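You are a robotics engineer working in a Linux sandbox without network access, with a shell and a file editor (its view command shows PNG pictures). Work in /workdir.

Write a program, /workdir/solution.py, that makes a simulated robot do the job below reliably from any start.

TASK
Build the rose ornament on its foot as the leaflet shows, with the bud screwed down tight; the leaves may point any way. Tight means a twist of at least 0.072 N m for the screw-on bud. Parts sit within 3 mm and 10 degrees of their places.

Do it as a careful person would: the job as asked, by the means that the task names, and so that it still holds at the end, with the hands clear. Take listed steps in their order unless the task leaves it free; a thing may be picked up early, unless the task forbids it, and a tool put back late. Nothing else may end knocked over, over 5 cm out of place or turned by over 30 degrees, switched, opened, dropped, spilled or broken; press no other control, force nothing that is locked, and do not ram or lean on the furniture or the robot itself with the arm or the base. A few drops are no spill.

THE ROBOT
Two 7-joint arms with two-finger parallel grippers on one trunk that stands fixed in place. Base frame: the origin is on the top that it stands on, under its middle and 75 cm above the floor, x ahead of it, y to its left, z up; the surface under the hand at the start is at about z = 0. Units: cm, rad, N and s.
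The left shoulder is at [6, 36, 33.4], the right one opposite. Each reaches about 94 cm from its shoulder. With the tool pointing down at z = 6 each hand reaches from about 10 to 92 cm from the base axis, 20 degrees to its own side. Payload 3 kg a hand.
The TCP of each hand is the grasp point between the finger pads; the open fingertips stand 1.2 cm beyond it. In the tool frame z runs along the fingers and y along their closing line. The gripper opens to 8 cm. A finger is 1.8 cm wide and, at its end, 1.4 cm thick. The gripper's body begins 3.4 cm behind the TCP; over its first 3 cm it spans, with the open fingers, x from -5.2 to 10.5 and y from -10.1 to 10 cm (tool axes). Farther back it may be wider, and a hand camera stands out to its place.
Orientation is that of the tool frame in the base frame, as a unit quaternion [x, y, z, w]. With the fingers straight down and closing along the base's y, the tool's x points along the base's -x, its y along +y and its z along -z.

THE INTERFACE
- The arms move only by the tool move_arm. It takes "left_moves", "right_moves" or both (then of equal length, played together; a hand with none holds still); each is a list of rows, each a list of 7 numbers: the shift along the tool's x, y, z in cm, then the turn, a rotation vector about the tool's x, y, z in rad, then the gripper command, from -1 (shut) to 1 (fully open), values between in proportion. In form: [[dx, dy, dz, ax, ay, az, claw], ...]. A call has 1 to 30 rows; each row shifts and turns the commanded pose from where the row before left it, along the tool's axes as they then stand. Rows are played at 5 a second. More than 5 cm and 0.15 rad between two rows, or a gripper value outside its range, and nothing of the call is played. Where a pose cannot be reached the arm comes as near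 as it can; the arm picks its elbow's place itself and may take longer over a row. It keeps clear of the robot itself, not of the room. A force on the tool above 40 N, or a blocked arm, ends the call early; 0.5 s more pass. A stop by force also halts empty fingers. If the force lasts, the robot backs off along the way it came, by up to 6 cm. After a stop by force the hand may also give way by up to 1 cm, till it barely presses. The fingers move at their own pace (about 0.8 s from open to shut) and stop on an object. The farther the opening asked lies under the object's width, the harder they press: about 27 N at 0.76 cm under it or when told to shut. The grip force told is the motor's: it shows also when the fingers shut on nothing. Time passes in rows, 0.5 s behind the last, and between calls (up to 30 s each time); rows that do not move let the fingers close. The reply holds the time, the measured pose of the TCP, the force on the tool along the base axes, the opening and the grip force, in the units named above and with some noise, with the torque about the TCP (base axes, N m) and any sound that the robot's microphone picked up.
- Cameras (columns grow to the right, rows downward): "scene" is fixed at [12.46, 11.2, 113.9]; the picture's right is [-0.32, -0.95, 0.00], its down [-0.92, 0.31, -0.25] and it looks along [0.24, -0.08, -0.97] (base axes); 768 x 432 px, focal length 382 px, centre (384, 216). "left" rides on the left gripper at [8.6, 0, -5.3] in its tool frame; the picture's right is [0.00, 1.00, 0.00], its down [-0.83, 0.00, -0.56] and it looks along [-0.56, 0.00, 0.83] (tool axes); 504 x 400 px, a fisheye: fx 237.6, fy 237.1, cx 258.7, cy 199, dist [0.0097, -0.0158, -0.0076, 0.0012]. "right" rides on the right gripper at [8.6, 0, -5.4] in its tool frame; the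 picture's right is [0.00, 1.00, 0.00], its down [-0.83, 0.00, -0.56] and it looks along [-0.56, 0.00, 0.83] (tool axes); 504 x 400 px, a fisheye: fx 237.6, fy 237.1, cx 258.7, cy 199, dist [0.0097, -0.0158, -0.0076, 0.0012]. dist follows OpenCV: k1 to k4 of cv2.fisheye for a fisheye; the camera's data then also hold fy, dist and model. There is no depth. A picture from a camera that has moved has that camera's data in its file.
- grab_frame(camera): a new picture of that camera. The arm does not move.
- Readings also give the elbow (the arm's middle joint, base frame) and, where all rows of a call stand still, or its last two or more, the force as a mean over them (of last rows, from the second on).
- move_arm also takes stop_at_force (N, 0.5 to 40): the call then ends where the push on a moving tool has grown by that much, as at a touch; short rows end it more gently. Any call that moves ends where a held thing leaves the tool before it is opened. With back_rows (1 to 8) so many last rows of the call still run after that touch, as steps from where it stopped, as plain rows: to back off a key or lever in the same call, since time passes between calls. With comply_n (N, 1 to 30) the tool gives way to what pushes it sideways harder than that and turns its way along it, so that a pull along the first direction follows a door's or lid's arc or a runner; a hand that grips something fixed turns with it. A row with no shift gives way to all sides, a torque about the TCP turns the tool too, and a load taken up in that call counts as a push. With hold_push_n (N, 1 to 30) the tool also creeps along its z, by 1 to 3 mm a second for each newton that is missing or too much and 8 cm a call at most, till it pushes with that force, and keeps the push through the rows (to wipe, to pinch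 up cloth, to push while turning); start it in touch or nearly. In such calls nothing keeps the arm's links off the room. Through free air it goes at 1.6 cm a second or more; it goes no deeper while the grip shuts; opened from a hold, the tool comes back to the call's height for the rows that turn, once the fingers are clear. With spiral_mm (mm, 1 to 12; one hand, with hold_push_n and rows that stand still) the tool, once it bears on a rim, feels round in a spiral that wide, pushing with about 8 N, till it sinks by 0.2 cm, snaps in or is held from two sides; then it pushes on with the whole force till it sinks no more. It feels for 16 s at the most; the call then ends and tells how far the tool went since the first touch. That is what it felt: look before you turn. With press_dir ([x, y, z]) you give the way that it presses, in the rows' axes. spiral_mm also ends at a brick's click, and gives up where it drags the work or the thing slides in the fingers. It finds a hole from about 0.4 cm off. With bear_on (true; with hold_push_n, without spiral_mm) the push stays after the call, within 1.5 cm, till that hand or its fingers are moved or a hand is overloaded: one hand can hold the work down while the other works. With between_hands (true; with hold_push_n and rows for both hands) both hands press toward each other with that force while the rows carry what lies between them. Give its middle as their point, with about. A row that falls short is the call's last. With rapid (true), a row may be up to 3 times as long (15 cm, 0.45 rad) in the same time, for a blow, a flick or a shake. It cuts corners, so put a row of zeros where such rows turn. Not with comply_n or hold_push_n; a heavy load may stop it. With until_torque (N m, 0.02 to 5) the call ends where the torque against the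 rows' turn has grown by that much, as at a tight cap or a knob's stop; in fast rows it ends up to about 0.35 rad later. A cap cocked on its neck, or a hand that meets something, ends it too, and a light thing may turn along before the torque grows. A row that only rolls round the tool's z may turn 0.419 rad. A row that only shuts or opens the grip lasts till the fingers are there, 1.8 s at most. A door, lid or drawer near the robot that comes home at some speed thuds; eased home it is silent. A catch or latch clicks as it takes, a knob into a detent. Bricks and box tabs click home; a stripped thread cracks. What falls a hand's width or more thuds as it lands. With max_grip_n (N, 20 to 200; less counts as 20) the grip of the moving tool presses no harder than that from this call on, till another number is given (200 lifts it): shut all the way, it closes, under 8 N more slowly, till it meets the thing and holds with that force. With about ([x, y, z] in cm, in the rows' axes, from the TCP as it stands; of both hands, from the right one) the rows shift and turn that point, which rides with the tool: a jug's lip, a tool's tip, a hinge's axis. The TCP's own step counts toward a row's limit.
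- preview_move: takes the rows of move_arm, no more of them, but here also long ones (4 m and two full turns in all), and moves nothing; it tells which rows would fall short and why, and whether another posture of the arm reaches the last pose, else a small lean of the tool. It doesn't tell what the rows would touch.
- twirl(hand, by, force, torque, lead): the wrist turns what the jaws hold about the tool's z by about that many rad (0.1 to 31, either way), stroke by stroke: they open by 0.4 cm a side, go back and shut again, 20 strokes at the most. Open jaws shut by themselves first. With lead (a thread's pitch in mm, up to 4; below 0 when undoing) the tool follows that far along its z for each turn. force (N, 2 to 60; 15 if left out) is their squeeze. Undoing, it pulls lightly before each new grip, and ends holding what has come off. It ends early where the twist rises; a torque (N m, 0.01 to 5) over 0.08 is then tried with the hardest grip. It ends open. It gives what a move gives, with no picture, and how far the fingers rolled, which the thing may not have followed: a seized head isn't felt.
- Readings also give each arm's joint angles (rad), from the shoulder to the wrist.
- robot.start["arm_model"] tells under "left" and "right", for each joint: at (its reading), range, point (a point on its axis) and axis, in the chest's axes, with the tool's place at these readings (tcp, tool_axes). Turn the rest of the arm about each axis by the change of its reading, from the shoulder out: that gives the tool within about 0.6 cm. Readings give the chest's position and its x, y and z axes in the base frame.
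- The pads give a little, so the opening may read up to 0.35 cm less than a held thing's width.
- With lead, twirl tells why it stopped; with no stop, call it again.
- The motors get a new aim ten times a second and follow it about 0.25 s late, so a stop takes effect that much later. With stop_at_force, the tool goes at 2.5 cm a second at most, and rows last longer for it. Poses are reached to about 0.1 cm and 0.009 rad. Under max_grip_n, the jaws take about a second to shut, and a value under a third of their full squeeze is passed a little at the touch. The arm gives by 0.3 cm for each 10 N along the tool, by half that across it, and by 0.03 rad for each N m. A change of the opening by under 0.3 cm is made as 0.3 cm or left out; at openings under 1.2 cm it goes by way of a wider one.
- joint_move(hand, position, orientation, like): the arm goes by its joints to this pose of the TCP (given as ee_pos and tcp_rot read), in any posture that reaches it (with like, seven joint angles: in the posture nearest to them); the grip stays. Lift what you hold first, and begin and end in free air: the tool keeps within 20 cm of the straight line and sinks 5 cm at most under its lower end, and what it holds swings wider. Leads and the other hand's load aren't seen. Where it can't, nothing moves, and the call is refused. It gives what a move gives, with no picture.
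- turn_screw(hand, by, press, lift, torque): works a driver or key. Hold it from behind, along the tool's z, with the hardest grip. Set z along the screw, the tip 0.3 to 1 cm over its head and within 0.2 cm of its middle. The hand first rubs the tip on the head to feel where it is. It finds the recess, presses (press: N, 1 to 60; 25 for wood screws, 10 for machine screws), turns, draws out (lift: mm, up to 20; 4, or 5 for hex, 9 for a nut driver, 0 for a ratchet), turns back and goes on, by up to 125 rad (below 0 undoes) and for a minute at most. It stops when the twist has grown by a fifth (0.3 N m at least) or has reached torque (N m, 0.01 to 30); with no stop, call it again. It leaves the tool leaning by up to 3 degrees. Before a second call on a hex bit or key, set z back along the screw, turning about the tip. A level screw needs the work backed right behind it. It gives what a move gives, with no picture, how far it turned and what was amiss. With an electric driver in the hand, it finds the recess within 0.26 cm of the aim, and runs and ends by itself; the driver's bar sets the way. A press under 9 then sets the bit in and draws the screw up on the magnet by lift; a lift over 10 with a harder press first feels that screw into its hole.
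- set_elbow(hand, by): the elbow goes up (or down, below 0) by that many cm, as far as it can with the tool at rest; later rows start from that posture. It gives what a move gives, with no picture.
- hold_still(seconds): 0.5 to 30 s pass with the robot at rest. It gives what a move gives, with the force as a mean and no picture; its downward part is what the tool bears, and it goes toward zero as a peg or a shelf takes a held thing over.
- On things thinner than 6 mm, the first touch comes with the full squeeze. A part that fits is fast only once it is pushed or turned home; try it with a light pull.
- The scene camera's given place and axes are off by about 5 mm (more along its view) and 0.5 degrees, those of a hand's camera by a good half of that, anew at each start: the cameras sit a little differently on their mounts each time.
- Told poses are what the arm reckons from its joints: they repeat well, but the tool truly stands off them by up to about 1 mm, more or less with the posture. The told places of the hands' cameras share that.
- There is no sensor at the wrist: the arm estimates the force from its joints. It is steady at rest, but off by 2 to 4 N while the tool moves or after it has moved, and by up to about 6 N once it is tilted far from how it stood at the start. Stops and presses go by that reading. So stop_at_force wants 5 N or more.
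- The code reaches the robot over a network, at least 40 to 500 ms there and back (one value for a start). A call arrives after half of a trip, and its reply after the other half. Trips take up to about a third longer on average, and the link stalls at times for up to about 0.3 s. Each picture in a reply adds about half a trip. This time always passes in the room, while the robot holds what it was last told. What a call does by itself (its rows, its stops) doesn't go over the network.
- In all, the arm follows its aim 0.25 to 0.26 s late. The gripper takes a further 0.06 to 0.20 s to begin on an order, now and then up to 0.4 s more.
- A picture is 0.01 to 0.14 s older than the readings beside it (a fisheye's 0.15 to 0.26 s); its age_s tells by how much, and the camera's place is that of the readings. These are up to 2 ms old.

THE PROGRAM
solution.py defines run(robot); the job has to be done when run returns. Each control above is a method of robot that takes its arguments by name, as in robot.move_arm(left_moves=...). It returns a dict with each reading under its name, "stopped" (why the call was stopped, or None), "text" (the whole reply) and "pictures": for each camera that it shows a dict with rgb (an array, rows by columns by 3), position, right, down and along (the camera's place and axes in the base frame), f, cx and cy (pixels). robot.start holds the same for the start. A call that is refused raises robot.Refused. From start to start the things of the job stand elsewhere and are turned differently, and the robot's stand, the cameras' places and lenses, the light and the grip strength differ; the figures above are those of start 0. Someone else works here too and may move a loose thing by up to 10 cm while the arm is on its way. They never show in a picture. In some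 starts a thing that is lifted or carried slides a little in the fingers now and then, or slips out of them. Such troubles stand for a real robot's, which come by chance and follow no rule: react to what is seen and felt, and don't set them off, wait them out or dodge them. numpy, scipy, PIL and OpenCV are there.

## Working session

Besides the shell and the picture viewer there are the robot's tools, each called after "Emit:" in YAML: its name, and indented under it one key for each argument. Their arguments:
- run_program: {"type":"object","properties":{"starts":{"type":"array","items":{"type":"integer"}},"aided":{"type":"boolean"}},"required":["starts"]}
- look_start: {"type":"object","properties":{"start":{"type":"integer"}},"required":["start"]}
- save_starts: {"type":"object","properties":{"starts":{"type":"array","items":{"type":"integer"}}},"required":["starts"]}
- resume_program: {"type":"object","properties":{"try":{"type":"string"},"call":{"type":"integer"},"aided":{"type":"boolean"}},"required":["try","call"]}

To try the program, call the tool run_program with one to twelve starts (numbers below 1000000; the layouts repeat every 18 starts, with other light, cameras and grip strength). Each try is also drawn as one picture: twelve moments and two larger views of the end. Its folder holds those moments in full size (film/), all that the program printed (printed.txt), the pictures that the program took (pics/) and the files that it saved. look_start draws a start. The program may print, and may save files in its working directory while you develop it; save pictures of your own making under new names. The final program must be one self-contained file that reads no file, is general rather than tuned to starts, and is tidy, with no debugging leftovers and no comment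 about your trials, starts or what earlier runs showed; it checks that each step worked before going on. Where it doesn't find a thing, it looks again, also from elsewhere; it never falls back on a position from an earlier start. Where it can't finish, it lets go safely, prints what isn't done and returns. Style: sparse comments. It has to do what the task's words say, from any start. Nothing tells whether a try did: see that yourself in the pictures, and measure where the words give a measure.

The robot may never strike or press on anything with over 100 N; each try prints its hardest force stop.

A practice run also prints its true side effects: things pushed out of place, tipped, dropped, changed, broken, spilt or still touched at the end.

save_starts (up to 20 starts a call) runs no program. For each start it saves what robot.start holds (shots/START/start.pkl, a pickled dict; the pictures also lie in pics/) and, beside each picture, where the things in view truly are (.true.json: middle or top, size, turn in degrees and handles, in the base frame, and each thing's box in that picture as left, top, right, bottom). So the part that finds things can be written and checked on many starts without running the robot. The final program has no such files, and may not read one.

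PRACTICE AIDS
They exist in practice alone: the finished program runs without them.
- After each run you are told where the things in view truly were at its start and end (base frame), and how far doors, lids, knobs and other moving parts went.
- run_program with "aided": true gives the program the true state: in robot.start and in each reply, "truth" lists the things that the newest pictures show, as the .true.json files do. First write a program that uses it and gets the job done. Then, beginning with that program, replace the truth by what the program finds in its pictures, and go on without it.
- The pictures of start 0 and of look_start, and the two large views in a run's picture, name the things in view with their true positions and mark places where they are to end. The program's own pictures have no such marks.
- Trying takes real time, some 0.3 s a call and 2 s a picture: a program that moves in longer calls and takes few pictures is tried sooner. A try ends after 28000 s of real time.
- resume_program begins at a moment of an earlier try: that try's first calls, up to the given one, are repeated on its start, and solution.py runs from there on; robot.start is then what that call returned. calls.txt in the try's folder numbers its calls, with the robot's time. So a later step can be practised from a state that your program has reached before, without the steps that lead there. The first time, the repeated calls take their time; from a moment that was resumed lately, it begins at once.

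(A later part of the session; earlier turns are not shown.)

```bash
cd /workdir && ls && wc -l src/*.py && cat mk.sh lg.sh && ls runs | tail -20
```

```text
__pycache__
ba.py
ba1.pkl
ba_init.pkl
ba_init.py
base.py
bound.pkl
buds.pkl
build_data.py
close.pkl
data.py
dv.py
e1.py
e2.py
e3.py
e4.py
e5.py
e6.py
ed.py
k_job_v1.bak
lg.sh
lib.py
lib_old.py
m0.png
m1.png
m2.png
mk.sh
pics
rb.py
runs
shapes0.py
shots
solution.py
src
start0
t1.py
t10.py
t11.py
t12.py
t13.py
t14.py
t15.py
t16.py
t17.py
t18.py
t19.py
t2.py
t20.py
t21.py
t22.py
t23.py
t24.py
t25.py
t26.py
t27.py
t28.py
t29.py
t3.py
t30.py
t31.py
t4.py
t5.py
t6.py
t7.py
t8.py
t9.py
t_bud0.py
t_close.py
t_col.py
t_end.py
t_find.py
t_fing.py
t_fit0.py
t_kin.py
t_ov.py
t_plan.py
t_rank.py
t_show.py
t_stem0.py
t_sv.py
t_yaw.py
truth.py
truths.txt
viz.py
x_base.py
x_data.py
x_dev.py
x_hand.py
x_look.py
x_phys.py
x_phys2.py
x_prev.py
x_probe.py
x_ref.py
x_res.py
x_screw.py
x_tol.py
x_wedge.py
  106 src/a_geo.py
  105 src/b_kin.py
  126 src/c_cam.py
  216 src/d_rig.py
  157 src/e_shape.py
  182 src/f_fit.py
   32 src/g_parts.py
  128 src/h_survey.py
  120 src/i_grasp.py
  235 src/j_table.py
  480 src/k_job.py
 1887 total
cat src/[a-z]_*.py > lib.py
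for r in runs/$1*; do echo "== $r thread-retries: $(grep -ac 'in_hand<thread' $r/log.txt) refused: $(grep -ac REFUSED $r/log.txt) $(grep -a '^END' $r/log.txt | cut -c1-22)"; grep -an "^Trouble\|^shift\|^screw\|^Not\|^The\|Error\|heard" $r/log.txt | sed 's/ F\[.*\] w/ w/' | cut -c1-140; done
021_start36
022_start36
023_start54
023_start57
024_start54
024_start57
025_start57
026_start55
026_start56
026_start57
026_start58
026_start59
026_start61
027_start0
028_start55
028_start59
028_start64
028_start69
028_start71
029_start64
```

```bash
cd /workdir && cat src/k_job.py
```

```text
Pick = namedtuple("Pick", "hand grasp posture lift")
NEAR = 3.5
# A bud that lies nearer than this to the stem would be hemmed in by the leaves and petals.
HEMMED = 17.5


class Job:
    """Builds the rose, part by part."""

    def __init__(self, robot):
        self.rig = Rig(robot)
        self.table = Table(self.rig)
        self.way_out = dict.fromkeys(HANDS, ())
        self.held = None
        self.failed, self.put = [], {}
        self.early_shifts, self.tight = 0, False

    def go(self, hand, *way, **options):
        if not self.rig.line(hand, *way, **options):
            raise Trouble("the %s hand did not get there: %s" % (hand, self.rig.reading["stopped"]))

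    def feel(self, hand, goal, step=0.3):
        """Goes gently toward the goal until something is in the way. Returns how much was left to go."""
        left = gap(self.rig.tool(hand), goal)[0]
        for _ in range(4):
            self.rig.line(hand, goal, step=step, stop_at_force=6)
            before, left = left, gap(self.rig.tool(hand), goal)[0]
            if not self.rig.reading["stopped"] or left < 0.15 or before - left < 0.2:
                break
        return left

    def leave(self, hand):
        way, self.way_out[hand] = self.way_out[hand], ()
        if len(way):
            self.go(hand, *way)

    def placings(self, name, G, opening):
        """For each turn on the stem: the part's pose at height zero, and how far down the hand can take it."""
        table = self.table
        yaws = np.arange(5) * FIFTH if SHAPES[name].fold == 5 else np.arange(0, 360, 20) * DEG
        seats = np.array([table.foot @ pose(rot(yaw * Z)) for yaw in yaws])
        if name in WALLS:
            return seats, np.full(len(seats), SEAT[name] + 0.1)
        heights = np.array([19, 18, 16.8]) if name == "bud" else np.append(np.arange(18, SEAT[name] + 0.3, -0.6), SEAT[name] + 0.1)
        tools = np.array([at_height(seats, z) @ G for z in heights])
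        clear = (hand_gap(tools, opening, table.solids(name)) > 0.25) & (hand_bottom(tools, opening) > 2)
        count = np.logical_and.accumulate(clear, 0).sum(0)
        lowest = np.append(np.inf, heights)[count]
        good = lowest <= (heights[-1] if name == "bud" else SHOULDER - 1.2)
        return seats[good], lowest[good]

    def over(self, seats, G):
        """The tool's poses with the part just over the ornament, and a little off from there."""
        above = at_height(seats, self.table.top() + 1.5) @ G
        return above, shifted(backed(above, 4), 2.5 * Z)

    def plan_place(self, hand, name, G, placings):
        """The easiest of the placings: its cost, the posture to begin in, the part's pose and its lowest height."""
        rig, (seats, lowest) = self.rig, placings
        if not len(seats):
            return np.inf, None, None, None
        above, ready = self.over(seats, G)
        down = at_height(seats, lowest) @ G
        q, found = rig.arms[hand].postures(ready)
        passed, good = rig.follow(hand, q, [above, (above + down) / 2, down])
        cost = rig.effort(hand, q) + rig.arms[hand].strain(passed[:, -1]) + 0.05 * (lowest - SEAT[name])
        cost[~(found & good) | (rig.clearance(hand, passed[:, -1], True, True) < 0.5)] = np.inf
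        i = cost.argmin()
        return cost[i], q[i], seats[i], lowest[i]

    def grasps(self, name, T, around):
        """The grasps of the part at T that the hand has room for, each after its cost."""
        floor = BOARD * (apply(T, SHAPES[name].points)[:, 2].min() > 0.5)
        for U, grasp in itertools.product(same_poses(name, T), GRASPS[name]):
            tool = U @ grasp.tool
            back = max(0, floor + 0.3 - hand_bottom(tool, grasp.opening)) / max(-tool[2, 2], 0.01)
            if tool[2, 2] > -0.45 or back > (0.75 if grasp.width > 1 else 0.3):
                continue
            tool = backed(tool, back)
            way = np.array([backed(tool, by) for by in (0, NEAR / 2, NEAR)])
            cost = grasp.cost + 0.5 * back + crowding(way, grasp.opening, *around) + self.mistrust(tool)
            cost += abs(tool[2, 1]) * (grasp.width > 1) * (abs(T[2, 2]) < 0.7)
            if np.isfinite(cost):
                yield cost, grasp._replace(tool=inv(T) @ tool)

    def mistrust(self, tool):
        return sum(2 for failed in self.failed if np.all(np.less(gap(failed, tool), (1.5, 0.3))))

    def lifts(self, T):
        """The ways up from a part, as shifts: straight, higher than the ornament, or away from an arm's base."""
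        up, high = (max(2, z - T[2, 3]) * Z for z in (11, self.table.top() + 4))
        if T[2, 3] > 6:
            return [high]
        away = min((T[:3, 3] - arm.shoulder for arm in self.rig.arms.values()), key=np.linalg.norm) * [1, 1, 0]
        asides = [9 * rot(turn * Z) @ unit(away) for turn in (0, 0.9, -0.9) if np.linalg.norm(away) < 28]
        return [up, high] + [up + aside for aside in asides]

    def reachings(self, T, options, around):
        """Which arm can carry out each option: a cost, a grasp and three poses to pass. The easiest come first."""
        if not options:
            return []
        rig, picks = self.rig, {}
        near, tools, ends = np.swapaxes([way for _, _, way in options], 0, 1)
        for lift, hand in itertools.product(self.lifts(T), HANDS):
            arm, hover = rig.arms[hand], shifted(near, lift)
            q, found = arm.postures(hover)
            passed, good = rig.follow(hand, q, [(hover + near) / 2, near, tools, ends, shifted(ends, lift)])
            room = np.min([rig.clearance(hand, passed[:, k], True, True) for k in (0, 2, 3)], 0)
            effort = rig.effort(hand, q) + arm.strain(passed[:, 2]) + 0.04 * np.linalg.norm(lift)
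            for i in np.flatnonzero(found & good & (room > 0.3) & np.isfinite(effort)):
                (cost, grasp, _), known = options[i], picks.get((hand, i), (np.inf,))
                if cost + effort[i] < known[0]:
                    way = np.array([shifted(P, share * lift) for P in (near[i], ends[i]) for share in (0.3, 0.65, 1)])
                    cost += effort[i] + 0.5 * crowding(way, grasp.opening, *around)
                    picks[hand, i] = min(known, (cost, Pick(hand, grasp, q[i], lift)), key=first)
        picks = sorted(picks.values(), key=first)
        return [pick for pick in picks if pick[0] < picks[0][0] + 4]

    def pickings(self, name, T):
        """The good ways to take the part at T, as (cost, pick)."""
        around = self.table.around(name, T)
        options = [(cost, grasp, [backed(T @ grasp.tool, NEAR), T @ grasp.tool, shifted(T @ grasp.tool, 1.5 * Z)])
                   for cost, grasp in self.grasps(name, T, around)]
        return self.reachings(T, options, around)

    def plan_drag(self, name, T):
        """A fingertip's touch on top of the part, whose kind is the shift that draws it to where there is room."""
        solids, clutter = around = self.table.around(name, T)
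        cloud, middle = apply(T, SHAPES[name].cloud), middle_of(name, T) * [1, 1, 0]
        central = np.linalg.norm(cloud[:, :2] - middle[:2], axis=1) < 1.7
        top, others = middle + cloud[central, 2].max() * Z, cKDTree(np.concatenate(around)[:, :2])
        shifts = []
        for far, turn in itertools.product((4.5, 9)[:1 + (cloud[:, 2].min() > 0.5)], range(0, 360, 20)):
            by = far * heading(turn * DEG)
            rooms = others.query((cloud + np.linspace(0, 1, 8)[:, None, None] * by)[..., :2])[0].min(1)
            if rooms.min() > min(0.8, rooms[0] - 0.1):
                cost = min((cost for cost, _ in self.grasps(name, shifted(T, by), around)), default=6)
                shifts.append((cost - 0.3 * rooms[-1] + 0.1 * far, by))
        around, options = (np.concatenate([solids, cloud[~central]]), clutter), []
        tools = [(crowding(tool[None], 8, *around) + self.mistrust(tool), tool) for tool in shifted(touches(), top)
                 if hand_bottom(tool, 8) > BOARD + 0.4]
        for (cost, by), (room, tool) in itertools.product(sorted(shifts, key=first)[:5], sorted(tools, key=first)[:150]):
            way = np.array([shifted(tool, 2 * Z), tool, shifted(tool, by / 2), shifted(tool, by)])
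            if np.isfinite(room) and np.isfinite(cost := cost + room + crowding(way, 8, *around)):
                options.append((cost, Grasp(by, inv(T) @ tool, 8, 8, 0), way[[0, 1, 3]]))
        picks = self.reachings(T, options, around)
        if not picks:
            raise Trouble("there is no way to get at the %s" % name)
        return picks[0][1]

    def plan_pick(self, name, T):
        """The easiest grasp with which the part can also be put on the stem, after its cost."""
        nominal = {grasp.kind: grasp for grasp in GRASPS[name]}
        placings, costs, best = {}, {}, (np.inf, None)
        for cost, pick in self.pickings(name, T):
            if cost >= best[0]:
                break
            grasp = nominal[pick.grasp.kind]
            if grasp.kind not in placings:
                placings[grasp.kind] = self.placings(name, grasp.tool, grasp.opening)
            key = pick.hand, grasp.kind
            if key not in costs:
                costs[key] = self.plan_place(pick.hand, name, grasp.tool, placings[grasp.kind])[0]
            if cost + costs[key] < best[0]:
                best = cost + costs[key], pick
        return best

    def plan_shift(self, name, T):
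        """A grasp, and the posture and pose in which it lays the part down where it is easy to take."""
        rig, table, shape = self.rig, self.table, SHAPES[name]
        picks = self.pickings(name, T)[:24]
        if not picks:
            return ()
        attitudes = [levelled(shape, T, 0)] + [np.eye(4)] * int(name != "bud" and T[2, 2] < 0.7)
        options = []
        for (cost, place), U, yaw in itertools.product(table.free_places(name), attitudes, range(0, 360, 45)):
            rest = pose(rot(yaw * DEG * Z), place) @ shifted(U, middle_of(name, U) * [-1, -1, 0])
            options.append((cost + self.plan_pick(name, rest)[0], rest))
        worth = np.array([cost for cost, _ in options if np.isfinite(cost)])
        rests = np.array([rest for cost, rest in options if np.isfinite(cost)])
        points, best = np.concatenate([table.solids(name), table.clutter]), (np.inf,)
        for cost, pick in picks:
            if not len(rests) or cost + worth.min() > best[0]:
                break
            tools, opening = rests @ pick.grasp.tool, pick.grasp.opening
            q, found = rig.arms[pick.hand].postures(at_height(tools, 15))
            passed, good = rig.follow(pick.hand, q, [at_height(tools, 9), tools])
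            good &= found & (hand_bottom(tools, opening) > 0.1) & (hand_gap(tools, opening, points) > 1)
            good &= rig.clearance(pick.hand, passed[:, -1], True, True) > 0.3
            total = np.where(good, cost + worth + rig.effort(pick.hand, q), np.inf)
            i = total.argmin()
            best = min(best, (total[i], pick, q[i], rests[i]), key=first)
        return best[1:]

    def take(self, name, T, pick):
        """Grips the part and lifts it. Returns the tool's pose in the part's axes."""
        rig, table, shape = self.rig, self.table, SHAPES[name]
        hand, grasp = pick.hand, pick.grasp
        rig.use(hand)
        rig.travel(hand, pick.posture)
        rig.jaws(hand, grasp.opening)
        self.way_out[hand] = [rig.tool(hand)]
        near = backed(T @ grasp.tool, NEAR)
        if self.feel(hand, near, 0.5) > 0.5:
            self.failed.append(T @ grasp.tool)
            raise Trouble("something is in the way to the %s" % name)
        U = table.confirm(name, T, rig.look(hand))
        goal = U @ grasp.tool
        self.failed.append(goal)
        self.way_out[hand] = [backed(goal, NEAR), *self.way_out[hand]]
        self.go(hand, backed(goal, NEAR - 0.5))
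        if self.feel(hand, goal) > 0.7:
            raise Trouble("the fingers can't get round the %s" % name)
        self.held = hand, name, rig.tool(hand), grasp.opening
        width = rig.jaws(hand, 0, max_grip_n=20)
        if rig.reading["stopped"] or abs(width - grasp.width) > 0.6:
            self.let_go()
            raise Trouble("the fingers missed the %s" % name)
        tool = rig.tool(hand)
        G = inv(U) @ tool
        del table.loose[name]
        table.refresh()
        rig.load[hand] = apply(inv(G), shape.cloud[::1 + len(shape.cloud) // 60])
        away = table.from_stem(name, U)
        far = np.linalg.norm(away)
        lifted = shifted(tool, 1.5 * Z + max(0, 7.5 + shape.radius - far) * (far > 3) * unit(away))
        self.way_out[hand] = [shifted(lifted, pick.lift)]
        self.go(hand, shifted(tool, 1.5 * Z), lifted, step=0.5)
        self.go(hand, self.way_out[hand].pop(), step=2)
        self.failed.pop()
        return self.in_hand(hand, name, G, rig.look(hand))

    def in_hand(self, hand, name, G, view):
        """How the part now sits in the hand."""
        shape, expected = SHAPES[name], view.tool @ inv(G)
        T, score = fit(shape, expected, [view], (5, 3, 2, 2), KNOWN)
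        U, freer = fit(shape, expected, [view], (14, 9, 6, 3, 2, 2), (0.8, 0.8, 0.8, 0.3, 0.3, 0.3))
        if freer > score + 0.08:
            T, score = U, freer
        if score < 0.55:
            raise Trouble("the %s does not sit in the hand as it should" % name)
        return inv(T) @ view.tool

    def let_go(self, opening=None):
        hand, _, _, wide = self.held
        self.rig.jaws(hand, opening or wide)
        self.held = self.rig.load[hand] = None

    def set_down(self, goal):
        """Lowers what is held to where the tool's goal has it rest, lets go and draws back."""
        hand = self.held[0]
        self.way_out[hand] = [self.rig.tool(hand)]
        self.go(hand, shifted(goal, 2.5 * Z), step=1.5)
        self.feel(hand, goal)
        tool = self.rig.tool(hand)
        self.way_out[hand] = [backed(tool, NEAR), at_height(backed(tool, NEAR), 16)]
        self.let_go()
        self.leave(hand)
        return tool

    def drag(self, name, T):
        """Draws a part that can't be gripped out of its corner, with a fingertip on its top."""
        rig, (hand, touch, posture, lift) = self.rig, self.plan_drag(name, T)
        tool, by = T @ touch.tool, touch.kind
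        self.failed.append(tool)
        rig.use(hand)
        rig.travel(hand, posture)
        rig.jaws(hand, 8)
        self.way_out[hand] = [shifted(tool, 2 * Z), rig.tool(hand)]
        if self.feel(hand, shifted(tool, 2 * Z), 0.5) > 0.5 or not 0.2 < self.feel(hand, shifted(tool, -0.8 * Z), 0.2) < 1.5:
            raise Trouble("the fingertip does not get on the %s" % name)
        tool = shifted(rig.tool(hand), -0.15 * Z)
        rig.line(hand, tool, shifted(tool, by), step=0.4, stop_at_force=20)
        self.way_out[hand] = [shifted(rig.tool(hand), 1.5 * Z), shifted(rig.tool(hand), lift)]
        self.table.loose[name] = [(0, shifted(T, (rig.tool(hand) - tool)[:3, 3] * [1, 1, 0]))]
        self.table.refresh()
        self.leave(hand)

    def shift(self, name, T):
        """Lays the part down elsewhere."""
        if not (plan := self.plan_shift(name, T)):
            return self.drag(name, T)
        pick, q, rest = plan
        G = self.take(name, T, pick)
        self.rig.travel(pick.hand, q)
        G = self.in_hand(pick.hand, name, G, self.rig.look(pick.hand))
        self.table.loose[name] = [(0, self.set_down(rest @ G) @ inv(G))]
        self.table.refresh()

    def put_on(self, name, pick, G):
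        """Threads the held part on the stem and lets it go."""
        rig, table, hand = self.rig, self.table, pick.hand
        cost, q, seat, lowest = self.plan_place(hand, name, G, self.placings(name, G, pick.grasp.opening))
        if not np.isfinite(cost):
            raise Trouble("the %s can't be put on as it is held" % name)
        turn = inv(table.foot) @ seat
        rig.travel(hand, q)
        view = rig.look(hand)
        G = self.in_hand(hand, name, G, view)
        table.track_foot(view, [(SHAPES[name], view.tool @ inv(G))])
        above, ready = self.over(table.foot @ turn, G)
        self.way_out[hand] = [above, ready]
        self.go(hand, above, step=1.5)
        self.put[name] = at_height(turn, SEAT[name])
        self.thread(hand, name, turn, G, lowest)
        out = backed(rig.tool(hand), 4.0 * (pick.grasp.width < 1))
        self.way_out[hand] = [out, at_height(out, max(ready[2, 3], table.top() + 10))]
        self.let_go(1.4 if name in WALLS else None)
        self.leave(hand)

    def thread(self, hand, name, turn, G, lowest):
        """Lowers the part on the stem, feeling for the stem's end and then for its flats."""
        rig, table = self.rig, self.table
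        at_top = [pose(None, aside) for aside in (spiral(0.1, 30) if name == "bud" else spiral(0.2, 12))]
        at_shoulder = [pose(None, aside) for aside in spiral(0.055, 36)]
        if SHAPES[name].fold == 5:
            at_shoulder = [pose(None, aside) for aside in spiral(0.1, 20)]
            at_shoulder[8:8] = [pose(rot(sign * angle * DEG * Z)) for angle in (7, 14, 21, 28, 35) for sign in (1, -1)]
        through = STEM_TOP - 0.25 if name == "bud" else max(lowest + 0.25, SHOULDER - 0.8)
        foot = centre = table.foot
        start, deepest = STEM_TOP + 0.4, (np.inf, foot)
        while True:
            self.go(hand, at_height(foot @ turn, start) @ G, step=0.5)
            self.feel(hand, at_height(foot @ turn, lowest) @ G, 0.25)
            reached = (rig.tool(hand) @ inv(G))[2, 3]
            if reached < through:
                table.foot = foot
                return
            on_top = reached > STEM_TOP - 0.25
            if not on_top and start > STEM_TOP:
                centre, start = foot, SHOULDER + 0.9
            deepest = min(deepest, (reached, pose(centre[:3, :3], foot[:3, 3])), key=first)
            tries = at_top if on_top else at_shoulder
            if not tries:
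                raise Trouble("the %s does not go on the stem" % name)
            change = tries.pop(0)
            foot = (centre if change[:3, 3].any() else deepest[1]) @ change
            self.go(hand, at_height(rig.tool(hand) @ inv(G), max(start, reached + 0.3)) @ G, step=0.5)
            G = self.in_hand(hand, name, G, rig.look(hand))

    def add(self, name):
        table = self.table
        if name in self.put:
            elsewhere = dict(table.loose)
            if table.on_stem(name, table.foot @ self.put[name]):
                return
            table.loose = elsewhere | table.loose
        T = table.inspect(name)
        pick = self.plan_pick(name, T)[1]
        if pick is None:
            return self.shift(name, T)
        self.put_on(name, pick, self.take(name, T, pick))
        if not table.on_stem(name, table.foot @ self.put[name]):
            raise Trouble("the %s is not in its place" % name)

    def screw(self):
        """Screws the bud down from above, then tightens it while pressing the foot to the table."""
        rig, table = self.rig, self.table
        grip = table.on_axis(table.built["bud"][2, 3] + 5.0)
        tools = np.array([pose(rot(yaw * DEG * Z) @ DOWN, grip) for yaw in range(0, 360, 20)])
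        options = []
        for hand in HANDS:
            q, found = rig.arms[hand].postures(backed(tools, 6))
            middle = (rig.arms[hand].low[6] + rig.arms[hand].high[6]) / 2
            cost = np.where(found, rig.effort(hand, q) + 0.5 * (q[:, 6] - middle) ** 2, np.inf)
            options += [(c, hand, posture, tool) for c, posture, tool in zip(cost, q, tools)]
        cost, hand, q, tool = min(options, key=first)
        if not np.isfinite(cost):
            raise Trouble("no hand gets over the bud")
        rig.use(hand)
        rig.travel(hand, q)
        rig.jaws(hand, 5)
        table.track_foot(rig.look(hand))
        tool[:2, 3] = table.foot[:2, 3]
        self.go(hand, backed(tool, 4))
        self.way_out[hand] = [backed(tool, 8)]
        if self.feel(hand, tool) > 0.4:
            raise Trouble("the fingers can't get round the bud")
        for _ in range(4):
            rig.reading = rig.robot.twirl(hand=hand, by=14, force=15, torque=0.06, lead=1.4)
            if rig.reading["stopped"]:
                break
        self.way_out[hand] = [backed(rig.tool(hand), 8)]
        rig.jaws(hand, 4.8)
        rig.roll(hand, q[6])
        tool = pose(frame(-Z, rig.tool(hand)[:3, 1]), table.on_axis(SEAT["bud"] + 5.1))
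        self.way_out[hand] = [backed(tool, 8)]
        tight = self.tighten(hand, tool)
        self.leave(hand)
        del table.built["bud"]
        if not (table.on_stem("bud", table.foot @ self.put["bud"]) and table.built["bud"][2, 3] < SEAT["bud"] + 0.25 and tight):
            raise Trouble("the bud is not screwed down")
        self.tight = True

    def tighten(self, hand, tool):
        """True once a fresh grip meets the full twist as soon as it turns."""
        rig, tight = self.rig, False
        for _ in range(12):
            self.go(hand, tool, step=1.0)
            if abs(rig.jaws(hand, 0, max_grip_n=45) - 3.0) < 0.5:
                rig.play(hand, [[0] * 6 + [-1]] * 8, hold_push_n=12)
                rig.play(hand, [[0, 0, 0, 0, 0, 0.04, -1]] * 30, hold_push_n=12, until_torque=0.2)
                tight = "torque" in (rig.reading["stopped"] or "") and gap(rig.tool(hand), tool)[1] < 0.18
            rig.jaws(hand, 4.8)
            if tight:
                break
        return tight

    def recover(self):
        """Puts back what is held and takes the hands out of the work."""
        rig = self.rig
        if self.held:
            hand, _, origin, _ = self.held
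            if rig.opening(hand) > 0.12 and rig.load[hand] is not None:
                self.leave(hand)
                hover = at_height(origin, max(16, origin[2, 3] + 9))
                if gap(at_height(rig.tool(hand), hover[2, 3]), hover)[0] > 1:
                    rig.travel(hand, rig.arms[hand].postures([hover])[0][0])
                self.set_down(origin)
            else:
                self.let_go()
        for hand in HANDS:
            self.leave(hand)

    def step(self, name):
        """The next thing to do, with the named part next in turn."""
        bud = self.table.loose.get("bud")
        hemmed = bud and np.linalg.norm(self.table.from_stem("bud", bud[0][1])) < HEMMED
        if name is None:
            self.screw()
        elif name != "bud" and hemmed and self.early_shifts < 3:
            self.early_shifts += 1
            self.shift("bud", self.table.inspect("bud"))
        else:
            self.add(name)

    def run(self):
        rig, table = self.rig, self.table
        for hand in HANDS:
            rig.line(hand, at_height(rig.tool(hand), 42))
        steps, known = Counter(), False
        while not self.tight:
            name = next((name for name in SEAT if name not in table.built), None)
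            steps[name] += 1
            if steps[name] > 10:
                return self.give_up()
            try:
                if not known:
                    self.recover()
                    table.survey()
                    known = True
                self.step(name)
            except Trouble as trouble:
                print("Trouble:", trouble)
                known = False
        self.withdraw()
        print("The rose is built and its bud is tight.")

    def withdraw(self):
        for hand in HANDS:
            with suppress(Trouble):
                self.rig.use(hand)

    def give_up(self):
        with suppress(Trouble):
            self.recover()
        if self.held:
            hand = self.held[0]
            self.feel(hand, at_height(self.rig.tool(hand), 1.5), 0.5)
            self.let_go()
            self.rig.line(hand, shifted(self.rig.tool(hand), 12 * Z))
        self.withdraw()
        missing = [name for name in SEAT if name not in self.table.built]
        print("Not done: " + "".join("the %s is not on the stem, " % name for name in missing) + "the bud is not tight.")


def run(robot):
    Job(robot).run()
```

```bash
cd /workdir && cat src/a_geo.py src/b_kin.py src/d_rig.py
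```

```text
import itertools
import math
from collections import Counter, namedtuple
from contextlib import suppress
from operator import itemgetter

import cv2
import numpy as np
from scipy import ndimage
from scipy.sparse.csgraph import dijkstra
from scipy.spatial import cKDTree
from scipy.spatial.transform import Rotation

X, Y, Z = np.eye(3)
DEG = math.pi / 180
FIFTH = 2 * math.pi / 5
HANDS = ("left", "right")
first = itemgetter(0)


def other(hand):
    return HANDS[hand == "left"]


def unit(v):
    v = np.asarray(v, float)
    return v / (np.linalg.norm(v, axis=-1, keepdims=True) + 1e-12)


def rot(vector):
    return Rotation.from_rotvec(vector).as_matrix()


def rotvec(matrix):
    return Rotation.from_matrix(matrix).as_rotvec()


def pose(turn=None, at=(0, 0, 0)):
    T = np.eye(4)
    if turn is not None:
        T[:3, :3] = turn
    T[:3, 3] = at
    return T


def inv(T):
    return np.linalg.inv(T)


def apply(T, points):
    return np.asarray(points, float) @ np.swapaxes(T[..., :3, :3], -1, -2) + T[..., None, :3, 3]


def shifted(T, by):
    T = np.array(T)
    T[..., :3, 3] += by
    return T


def backed(tool, by):
    return shifted(tool, -np.asarray(by)[..., None] * tool[..., :3, 2])


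def at_height(T, z):
    return shifted(T, (z - T[..., 2, 3])[..., None] * Z)


def frame(z, y):
    """Axes with the given z, and y as near to the given one as can be."""
    z = unit(z)
    x = unit(np.cross(y, z))
    return np.column_stack([x, np.cross(z, x), z])


def heading(angle):
    return np.array([math.cos(angle), math.sin(angle), 0.0])


def yaw_of(T):
    return math.atan2(T[1, 0], T[0, 0])


def angle_between(a, b):
    return math.acos(float(np.clip(unit(a) @ unit(b), -1, 1)))


def wrap(angle, period=2 * math.pi):
    return (angle + period / 2) % period - period / 2


def gap(A, B):
    return np.linalg.norm(A[:3, 3] - B[:3, 3]), np.linalg.norm(rotvec(A[:3, :3].T @ B[:3, :3]))


def blend(A, B, share):
    turn = A[:3, :3] @ rot(share * rotvec(A[:3, :3].T @ B[:3, :3]))
    return pose(turn, A[:3, 3] + share * (B[:3, 3] - A[:3, 3]))


def spiral(step, count):
    """Level offsets that cover a disc evenly, from its middle outward."""
    return [step * math.sqrt(k) * heading(2.4 * k) for k in range(1, count + 1)]


def lattice(x, y, z, step):
    return np.stack(np.meshgrid(*(np.arange(*ends, step, dtype=np.float32) for ends in (x, y, z)), indexing="ij"), -1)


# The robot keeps its hands this far from the axis on which an arm stands.
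PEDESTAL = 10.4


class Arm:
    """Kinematics of one arm, and balls that enclose its links."""

    def __init__(self, start, hand):
        model = start["arm_model"][hand]
        chest, axes = np.array(start["chest position"]), np.array(start["chest axes"])
        self.at = np.array(model["at"])
        self.low, self.high = np.array(model["range"]).T
        self.point = np.array(model["point"]) @ axes + chest
        self.axis = unit(np.array(model["axis"]) @ axes)
        tool_axes = np.array(model["tool_axes"]) @ axes
        self.tool = pose(frame(tool_axes[2], tool_axes[1]), np.array(model["tcp"]) @ axes + chest)
        self.shoulder = self.point[0]
        self.side = np.sign(self.shoulder[1])
        self.link, self.centre, self.radius = self._balls()

    def _balls(self):
        p, a = self.point, self.axis
        upper = unit(p[2] - p[0])
        fore = a[4] * np.sign(a[4] @ (p[4] - p[3]))
        tool = self.tool
        balls = [(0, p[0] - h * Z, PEDESTAL) for h in (30, 25, 20, 15, 10)]
        balls += [(0, p[0] - 27 * Z - 8 * X, 11.5)]
        balls += [(1, p[0] + s * a[1], 6.5) for s in (-7, 0, 7)]
        balls += [(2, p[0] + s * upper, 6.5) for s in (8, 16, 24)]
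        balls += [(3, p[3] + s * a[3], 6.5) for s in (-5.5, 0, 5.5)]
        balls += [(4, p[4] - s * fore, 6.2) for s in (33, 27, 21)]
        balls += [(5, p[4] - s * fore - t * a[5], r) for s, t, r in ((15, 6, 4.5), (8, 8, 4.5), (0, 7, 5.5))]
        balls += [(6, p[4], 5.5)]
        balls += [(7, apply(tool, [[0, 0, -z]])[0], 5.2) for z in (25, 19, 13)]
        balls += [(7, apply(tool, [[0, y, -7]])[0], 4.0) for y in (-7, -2.5, 2.5, 7)]
        balls += [(7, apply(tool, [[8.6, 0, -6]])[0], 2.8), (7, apply(tool, [[4, 0, -8.5]])[0], 2.5)]
        balls += [(7, apply(tool, [[0, y, -1]])[0], 2.2) for y in (-4, 0, 4)]
        return (np.array(column) for column in zip(*balls))

    def links(self, q):
        """The motion of every link from the posture in which the model was given."""
        q = np.atleast_2d(q)
        chain = [np.tile(np.eye(4), (len(q), 1, 1))]
        for j in range(7):
            step = chain[0].copy()
            K = np.cross(np.eye(3), self.axis[j])
            d = (q[:, j] - self.at[j])[:, None, None]
            step[:, :3, :3] += np.sin(d) * K + (1 - np.cos(d)) * (K @ K)
            step[:, :3, 3] = self.point[j] - step[:, :3, :3] @ self.point[j]
            chain.append(chain[-1] @ step)
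        return np.stack(chain, 1)

    def tool_at(self, q):
        return self.links(q)[:, 7] @ self.tool

    def balls(self, q):
        M = self.links(q)[:, self.link]
        return np.einsum("nbij,bj->nbi", M[..., :3, :3], self.centre) + M[..., :3, 3]

    def slack(self, q):
        """Each posture's distance to the nearest end of a joint's range; the elbow needs less."""
        room = np.minimum(q - self.low, self.high - q)
        return (room * [1, 1, 1, 2.5, 1, 1, 1]).min(-1)

    def solve(self, goals, q, rounds=45, relax=True):
        """Postures that reach the goals, found from q. Returns them and which ones got there."""
        q = np.array(q, float)
        for i in range(rounds):
            M = self.links(q)
            T = M[:, 7] @ self.tool
            axes = np.einsum("njab,jb->nja", M[:, :7, :3, :3], self.axis)
            points = np.einsum("njab,jb->nja", M[:, :7, :3, :3], self.point) + M[:, :7, :3, 3]
            turn = rotvec(goals[:, :3, :3] @ np.swapaxes(T[:, :3, :3], 1, 2))
            error = np.concatenate([(goals[:, :3, 3] - T[:, :3, 3]) / 30, turn], 1)
            J = np.swapaxes(np.concatenate([np.cross(axes, T[:, None, :3, 3] - points) / 30, axes], 2), 1, 2)
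            pull = np.zeros_like(q)
            if relax and i < rounds - 8:
                pull = np.maximum(0, self.low + 0.5 - q) - np.maximum(0, q - self.high + 0.5)
                pull[:, 3] = 0
                pull[:, 2] -= 0.25 * q[:, 2]
            rest = error - np.einsum("nij,nj->ni", J, pull)
            gain = np.linalg.solve(J @ np.swapaxes(J, 1, 2) + 1e-3 * np.eye(6), rest[..., None])[..., 0]
            step = np.einsum("nij,ni->nj", J, gain) + pull
            step *= np.minimum(1, 0.4 / (np.abs(step).max(1, keepdims=True) + 1e-9))
            q = np.clip(q + step, self.low + 0.02, self.high - 0.02)
        return q, np.abs(error).max(1) < 2e-3

    def postures(self, goals):
        """For each goal the easiest posture with the elbow up, and whether there is one."""
        goals = np.asarray(goals)
        wrist = goals[:, :3, 3] - 20 * goals[:, :3, 2] - self.shoulder
        seeds = np.tile([0, 0.1, 0, 2.1, 0, 0.9, 0], (len(goals), 3, 1)).astype(float)
        seeds[..., 0] = (np.arctan2(wrist[:, 1], wrist[:, 0]) * self.axis[0, 2])[:, None]
        seeds[..., 6] = self.low[6] + (self.high[6] - self.low[6]) * np.array([0.17, 0.5, 0.83])
        q, found = self.solve(np.repeat(goals, 3, 0), seeds.reshape(-1, 7))
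        strain = np.where(found, self.strain(q), np.inf).reshape(-1, 3)
        best = strain.argmin(1)
        rows = np.arange(len(goals))
        return q.reshape(-1, 3, 7)[rows, best], np.isfinite(strain[rows, best])

    def strain(self, q):
        near_end = np.maximum(0, 0.5 - self.slack(q))
        return 8 * near_end ** 2 + 0.3 * q[:, 2] ** 2 + 0.15 * q[:, 4] ** 2 + np.maximum(0, 0.9 - q[:, 3]) ** 2


MAST = np.array([[-2 - 0.2 * z, 0, z] for z in range(4, 110, 5)])


def joint_span(a, b):
    """How far two postures are apart; the wrist's joints count less."""
    return (np.abs(a - b) * [1, 1, 1, 1, 0.7, 0.7, 0.3]).max(-1)


class Trouble(Exception):
    """A step did not go as planned."""


class Rig:
    """The robot's two arms: readings, plain moves, and planned travel among what has been seen."""

    def __init__(self, robot):
        self.robot = robot
        self.reading = robot.start
        self.arms = {hand: Arm(robot.start, hand) for hand in HANDS}
        self.claw = dict.fromkeys(HANDS, 1.0)
        self.mount = {hand: np.eye(4) for hand in HANDS}
        self.load = dict.fromkeys(HANDS)
        self.table_tint = dict.fromkeys(HANDS)
        self.camera = {hand: inv(self.tool(hand)) @ self.view(hand, robot.start).told for hand in HANDS}
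        self.obstacles = cKDTree([[0, 0, -50]])
        self.unreached = {hand: [] for hand in HANDS}

    def tool(self, hand):
        return pose(Rotation.from_quat(self.reading[hand + "_tcp_rot"]).as_matrix(), self.reading[hand + "_ee_pos"])

    def joints(self, hand):
        return np.array(self.reading[hand + "_joint angles"])

    def opening(self, hand):
        return self.reading[hand + "_grip_width"]

    def view(self, hand, reply):
        return View(reply["pictures"][hand], self.tool(hand), self.opening(hand), self.mount[hand], self.table_tint[hand])

    def look(self, hand):
        self.reading = self.robot.hold_still(seconds=0.5)
        return self.view(hand, self.robot.grab_frame(camera=hand))

    def calibrate(self, hand, views):
        """Learns the camera's mount and the table's colour from views with open fingers."""
        places = lattice((14, 56), (-54, 54), (0, 1), 1).reshape(-1, 3)
        self.table_tint[hand] = commonest(np.concatenate(
            [sample(tints(view.rgb), view.project(places[view.sees(places, 0.5)])) for view in views]))
        self.mount[hand] = mount_from_pads(views)
        for view in views:
            view.T, view.table_tint = view.told @ self.mount[hand], self.table_tint[hand]

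    def play(self, hand, rows, **options):
        rows = [[float(v) for v in row] for row in rows]
        for i in range(0, len(rows), 30):
            self.reading = self.robot.move_arm(**{hand + "_moves": rows[i:i + 30]}, **options)
            if self.reading["stopped"]:
                return False
        return True

    def rows(self, hand, way, step):
        here, rows = self.tool(hand), []
        for goal in way:
            far, turn = gap(here, goal)
            n = max(1, math.ceil(far / step), math.ceil(turn / min(0.14, 0.05 * step + 0.02)))
            poses = [blend(here, goal, i / n) for i in range(n + 1)]
            for a, b in zip(poses, poses[1:]):
                d = inv(a) @ b
                rows.append([*d[:3, 3], *rotvec(d[:3, :3]), self.claw[hand]])
            here = goal
        return rows

    def line(self, hand, *way, step=3.0, **options):
        """Straight through the given poses. True if the last one was reached."""
        done = self.play(hand, self.rows(hand, way, step), **options)
        far, turn = gap(self.tool(hand), way[-1])
        return done and far < 0.5 and turn < 0.05

    def jaws(self, hand, opening, **options):
        self.claw[hand] = float(np.clip(opening / 4 - 1, -1, 1))
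        self.play(hand, [[0] * 6 + [self.claw[hand]]], **options)
        return self.opening(hand)

    def roll(self, hand, angle):
        """Rolls the tool about its z until the wrist's last joint reads the angle."""
        arm = self.arms[hand]
        by = (angle - self.joints(hand)[6]) * (arm.axis[6] @ arm.tool[:3, 2])
        self.line(hand, *(self.tool(hand) @ pose(rot(share * by * Z)) for share in (0.33, 0.67, 1)))

    def clearance(self, hand, q, near_work=False, alone=False):
        """The least gap of each posture to the robot itself, the table and what stands on it."""
        arm, twin = self.arms[hand], self.arms[other(hand)]
        balls, radius, link = arm.balls(q), arm.radius, arm.link
        if self.load[hand] is not None and not near_work:
            load = self.load[hand]
            balls = np.concatenate([balls, apply(arm.tool_at(q), load)], 1)
            radius, link = np.append(radius, np.full(len(load), 1.0)), np.append(link, np.full(len(load), 7))

        def between(a, ra, b, rb):
            return (np.linalg.norm(a[:, :, None] - b[:, None], axis=-1) - ra[:, None] - rb).min((1, 2))

        far, near, moving = link >= 6, link <= 2, link >= 2
        others = twin.balls(self.rest(other(hand)) if alone else self.joints(other(hand)))
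        base, links, wrist = (-1.5, 1.5, 0) if near_work else (0.5, 4.2, 3)
        gaps = [between(balls[:, far], radius[far], balls[:, near], (radius + base * (link == 0))[near])]
        gaps.append(between(balls[:, moving], (radius + wrist * (link == 6))[moving],
                            others, twin.radius + np.where(twin.link == 0, base, links)))
        gaps.append(between(balls[:, moving], radius[moving], MAST[None], np.full(len(MAST), 5.0)))
        outer = (link >= 3) & ((radius > 4.2) | (not near_work))
        gaps.append((balls[:, outer, 2] - radius[outer]).min(1) - 1)
        gaps.append((self.obstacles.query(balls[:, outer], distance_upper_bound=15)[0] - radius[outer]).min(1))
        return np.min(gaps, 0)

    def follow(self, hand, q, way):
        """The postures that the arm passes when it goes from q straight through the poses."""
        arm, passed, good = self.arms[hand], [], np.ones(len(q), bool)
        for goals in way:
            q, found = arm.solve(goals, q, rounds=7, relax=False)
            good &= found
            passed.append(q)
        return np.stack(passed, 1), good

    def stops(self, hand, ends):
        """Postures by which a way between two others may lead, and what speaks against each."""
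        arm, rng = self.arms[hand], np.random.default_rng(0)
        stops = [ends, [self.rest(hand, ends[:, 6].mean())]]
        for q, T in zip(ends, arm.tool_at(ends)):
            out = unit((T[:3, 3] - arm.shoulder) * [1, 1, 0])
            tries = np.array([shifted(T, max(4, z - T[2, 3]) * Z + r * out) for z in (20, 32, 42) for r in (-10, 0, 10)])
            stops.append(arm.solve(tries, np.tile(q, (len(tries), 1)), rounds=20, relax=False)[0])
        chance = [q + rng.normal(0, spread, (40, 7)) for q, spread in zip([*ends, ends.mean(0)], (0.2, 0.2, 0.5))]
        stops, chance = np.concatenate(stops), np.clip(np.concatenate(chance), arm.low + 0.1, arm.high - 0.1)
        return np.concatenate([stops, chance]), np.repeat([0.2, 1.0], [len(stops), len(chance)])

    def route(self, hand, goal, barred=()):
        """The stops on a short and clear way to the posture, or None."""
        ends = np.array([self.joints(hand), goal])
        spare = self.clearance(hand, ends) - 0.3

        def clear(q):
            good = self.clearance(hand, q) >= np.minimum(1.5, (spare + 4 * joint_span(q[:, None], ends)).min(1))
            return np.all([good] + [joint_span(q, middle) > reach for middle, reach in barred], 0)

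        def free(a, b):
            return clear(np.linspace(a, b, 3 + int(np.abs(b - a).max() / 0.06))).all()

        if free(*ends):
            return [goal]
        stops, cost = self.stops(hand, ends)
        good = clear(stops) | (np.arange(len(stops)) < 2)
        stops, checked = stops[good], set()
        lengths = joint_span(stops[:, None], stops) + cost[good]
        for _ in range(400):
            far, before = dijkstra(lengths, indices=0, return_predecessors=True)
            if not np.isfinite(far[1]):
                break
            way = [1]
            while way[0] != 0:
                way.insert(0, before[way[0]])
            for leg in set(zip(way, way[1:])) - checked:
                checked.add(leg)
                if not free(*stops[list(leg)]):
                    lengths[leg] = np.inf
            if np.isfinite(lengths[way[:-1], way[1:]]).all():
                return stops[way[1:]]
        return None

    def rest(self, hand, roll=None):
        return np.array([0.0, -0.9, 0, 1.8, 0, 1.5, self.joints(hand)[6] if roll is None else roll])

    def swing(self, hand, q):
        T = self.arms[hand].tool_at(q)[0]
        self.reading = self.robot.joint_move(hand=hand, position=T[:3, 3].tolist(), like=q.tolist(),
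                                             orientation=Rotation.from_matrix(T[:3, :3]).as_quat().tolist())
        if self.reading["stopped"]:
            raise Trouble("the %s arm was stopped: %s" % (hand, self.reading["stopped"]))

    def reach(self, hand, goal):
        """By the joints to a posture, on a way that is clear. False if there is none."""
        barred = []
        while len(barred) < 3 and (way := self.route(hand, goal, barred)) is not None:
            try:
                for stop in way:
                    here = self.joints(hand)
                    for q in np.linspace(here, stop, math.ceil(joint_span(here, stop) / 0.7 + 1e-6) + 1)[1:]:
                        self.swing(hand, q)
                return True
            except self.robot.Refused:
                barred.append(((self.joints(hand) + q) / 2, 0.3 * joint_span(self.joints(hand), q)))
        self.unreached[hand].append(goal)
        return False

    def travel(self, hand, goal):
        if not self.reach(hand, goal):
            raise Trouble("there is no clear way for the %s arm" % hand)

    def resting(self, hand):
        return np.abs(self.joints(hand) - self.rest(hand)).max() < 0.25

    def use(self, hand):
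        """Gives this hand the room: the other one goes to rest."""
        if not self.resting(other(hand)):
            self.travel(other(hand), self.rest(other(hand)))

    def aim(self, hand, target, eye, ahead):
        """The tool's pose with which its camera, at eye, has the target in the middle and the fingers ahead."""
        return pose(frame(np.subtract(target, eye), ahead), eye) @ inv(self.camera[hand])

    def effort(self, hand, q, least=0.5):
        """What speaks against each posture: strained joints, little room, a long way or none."""
        room = self.clearance(hand, q, alone=True)
        cost = self.arms[hand].strain(q) + 0.15 * joint_span(q, self.joints(hand)) + np.interp(room, (0, 3, 5.5), (1.5, 0.5, 0))
        cost += sum(4 * (joint_span(q, goal) < 0.3) for goal in self.unreached[hand])
        return np.where(room > least, cost, np.inf)
```

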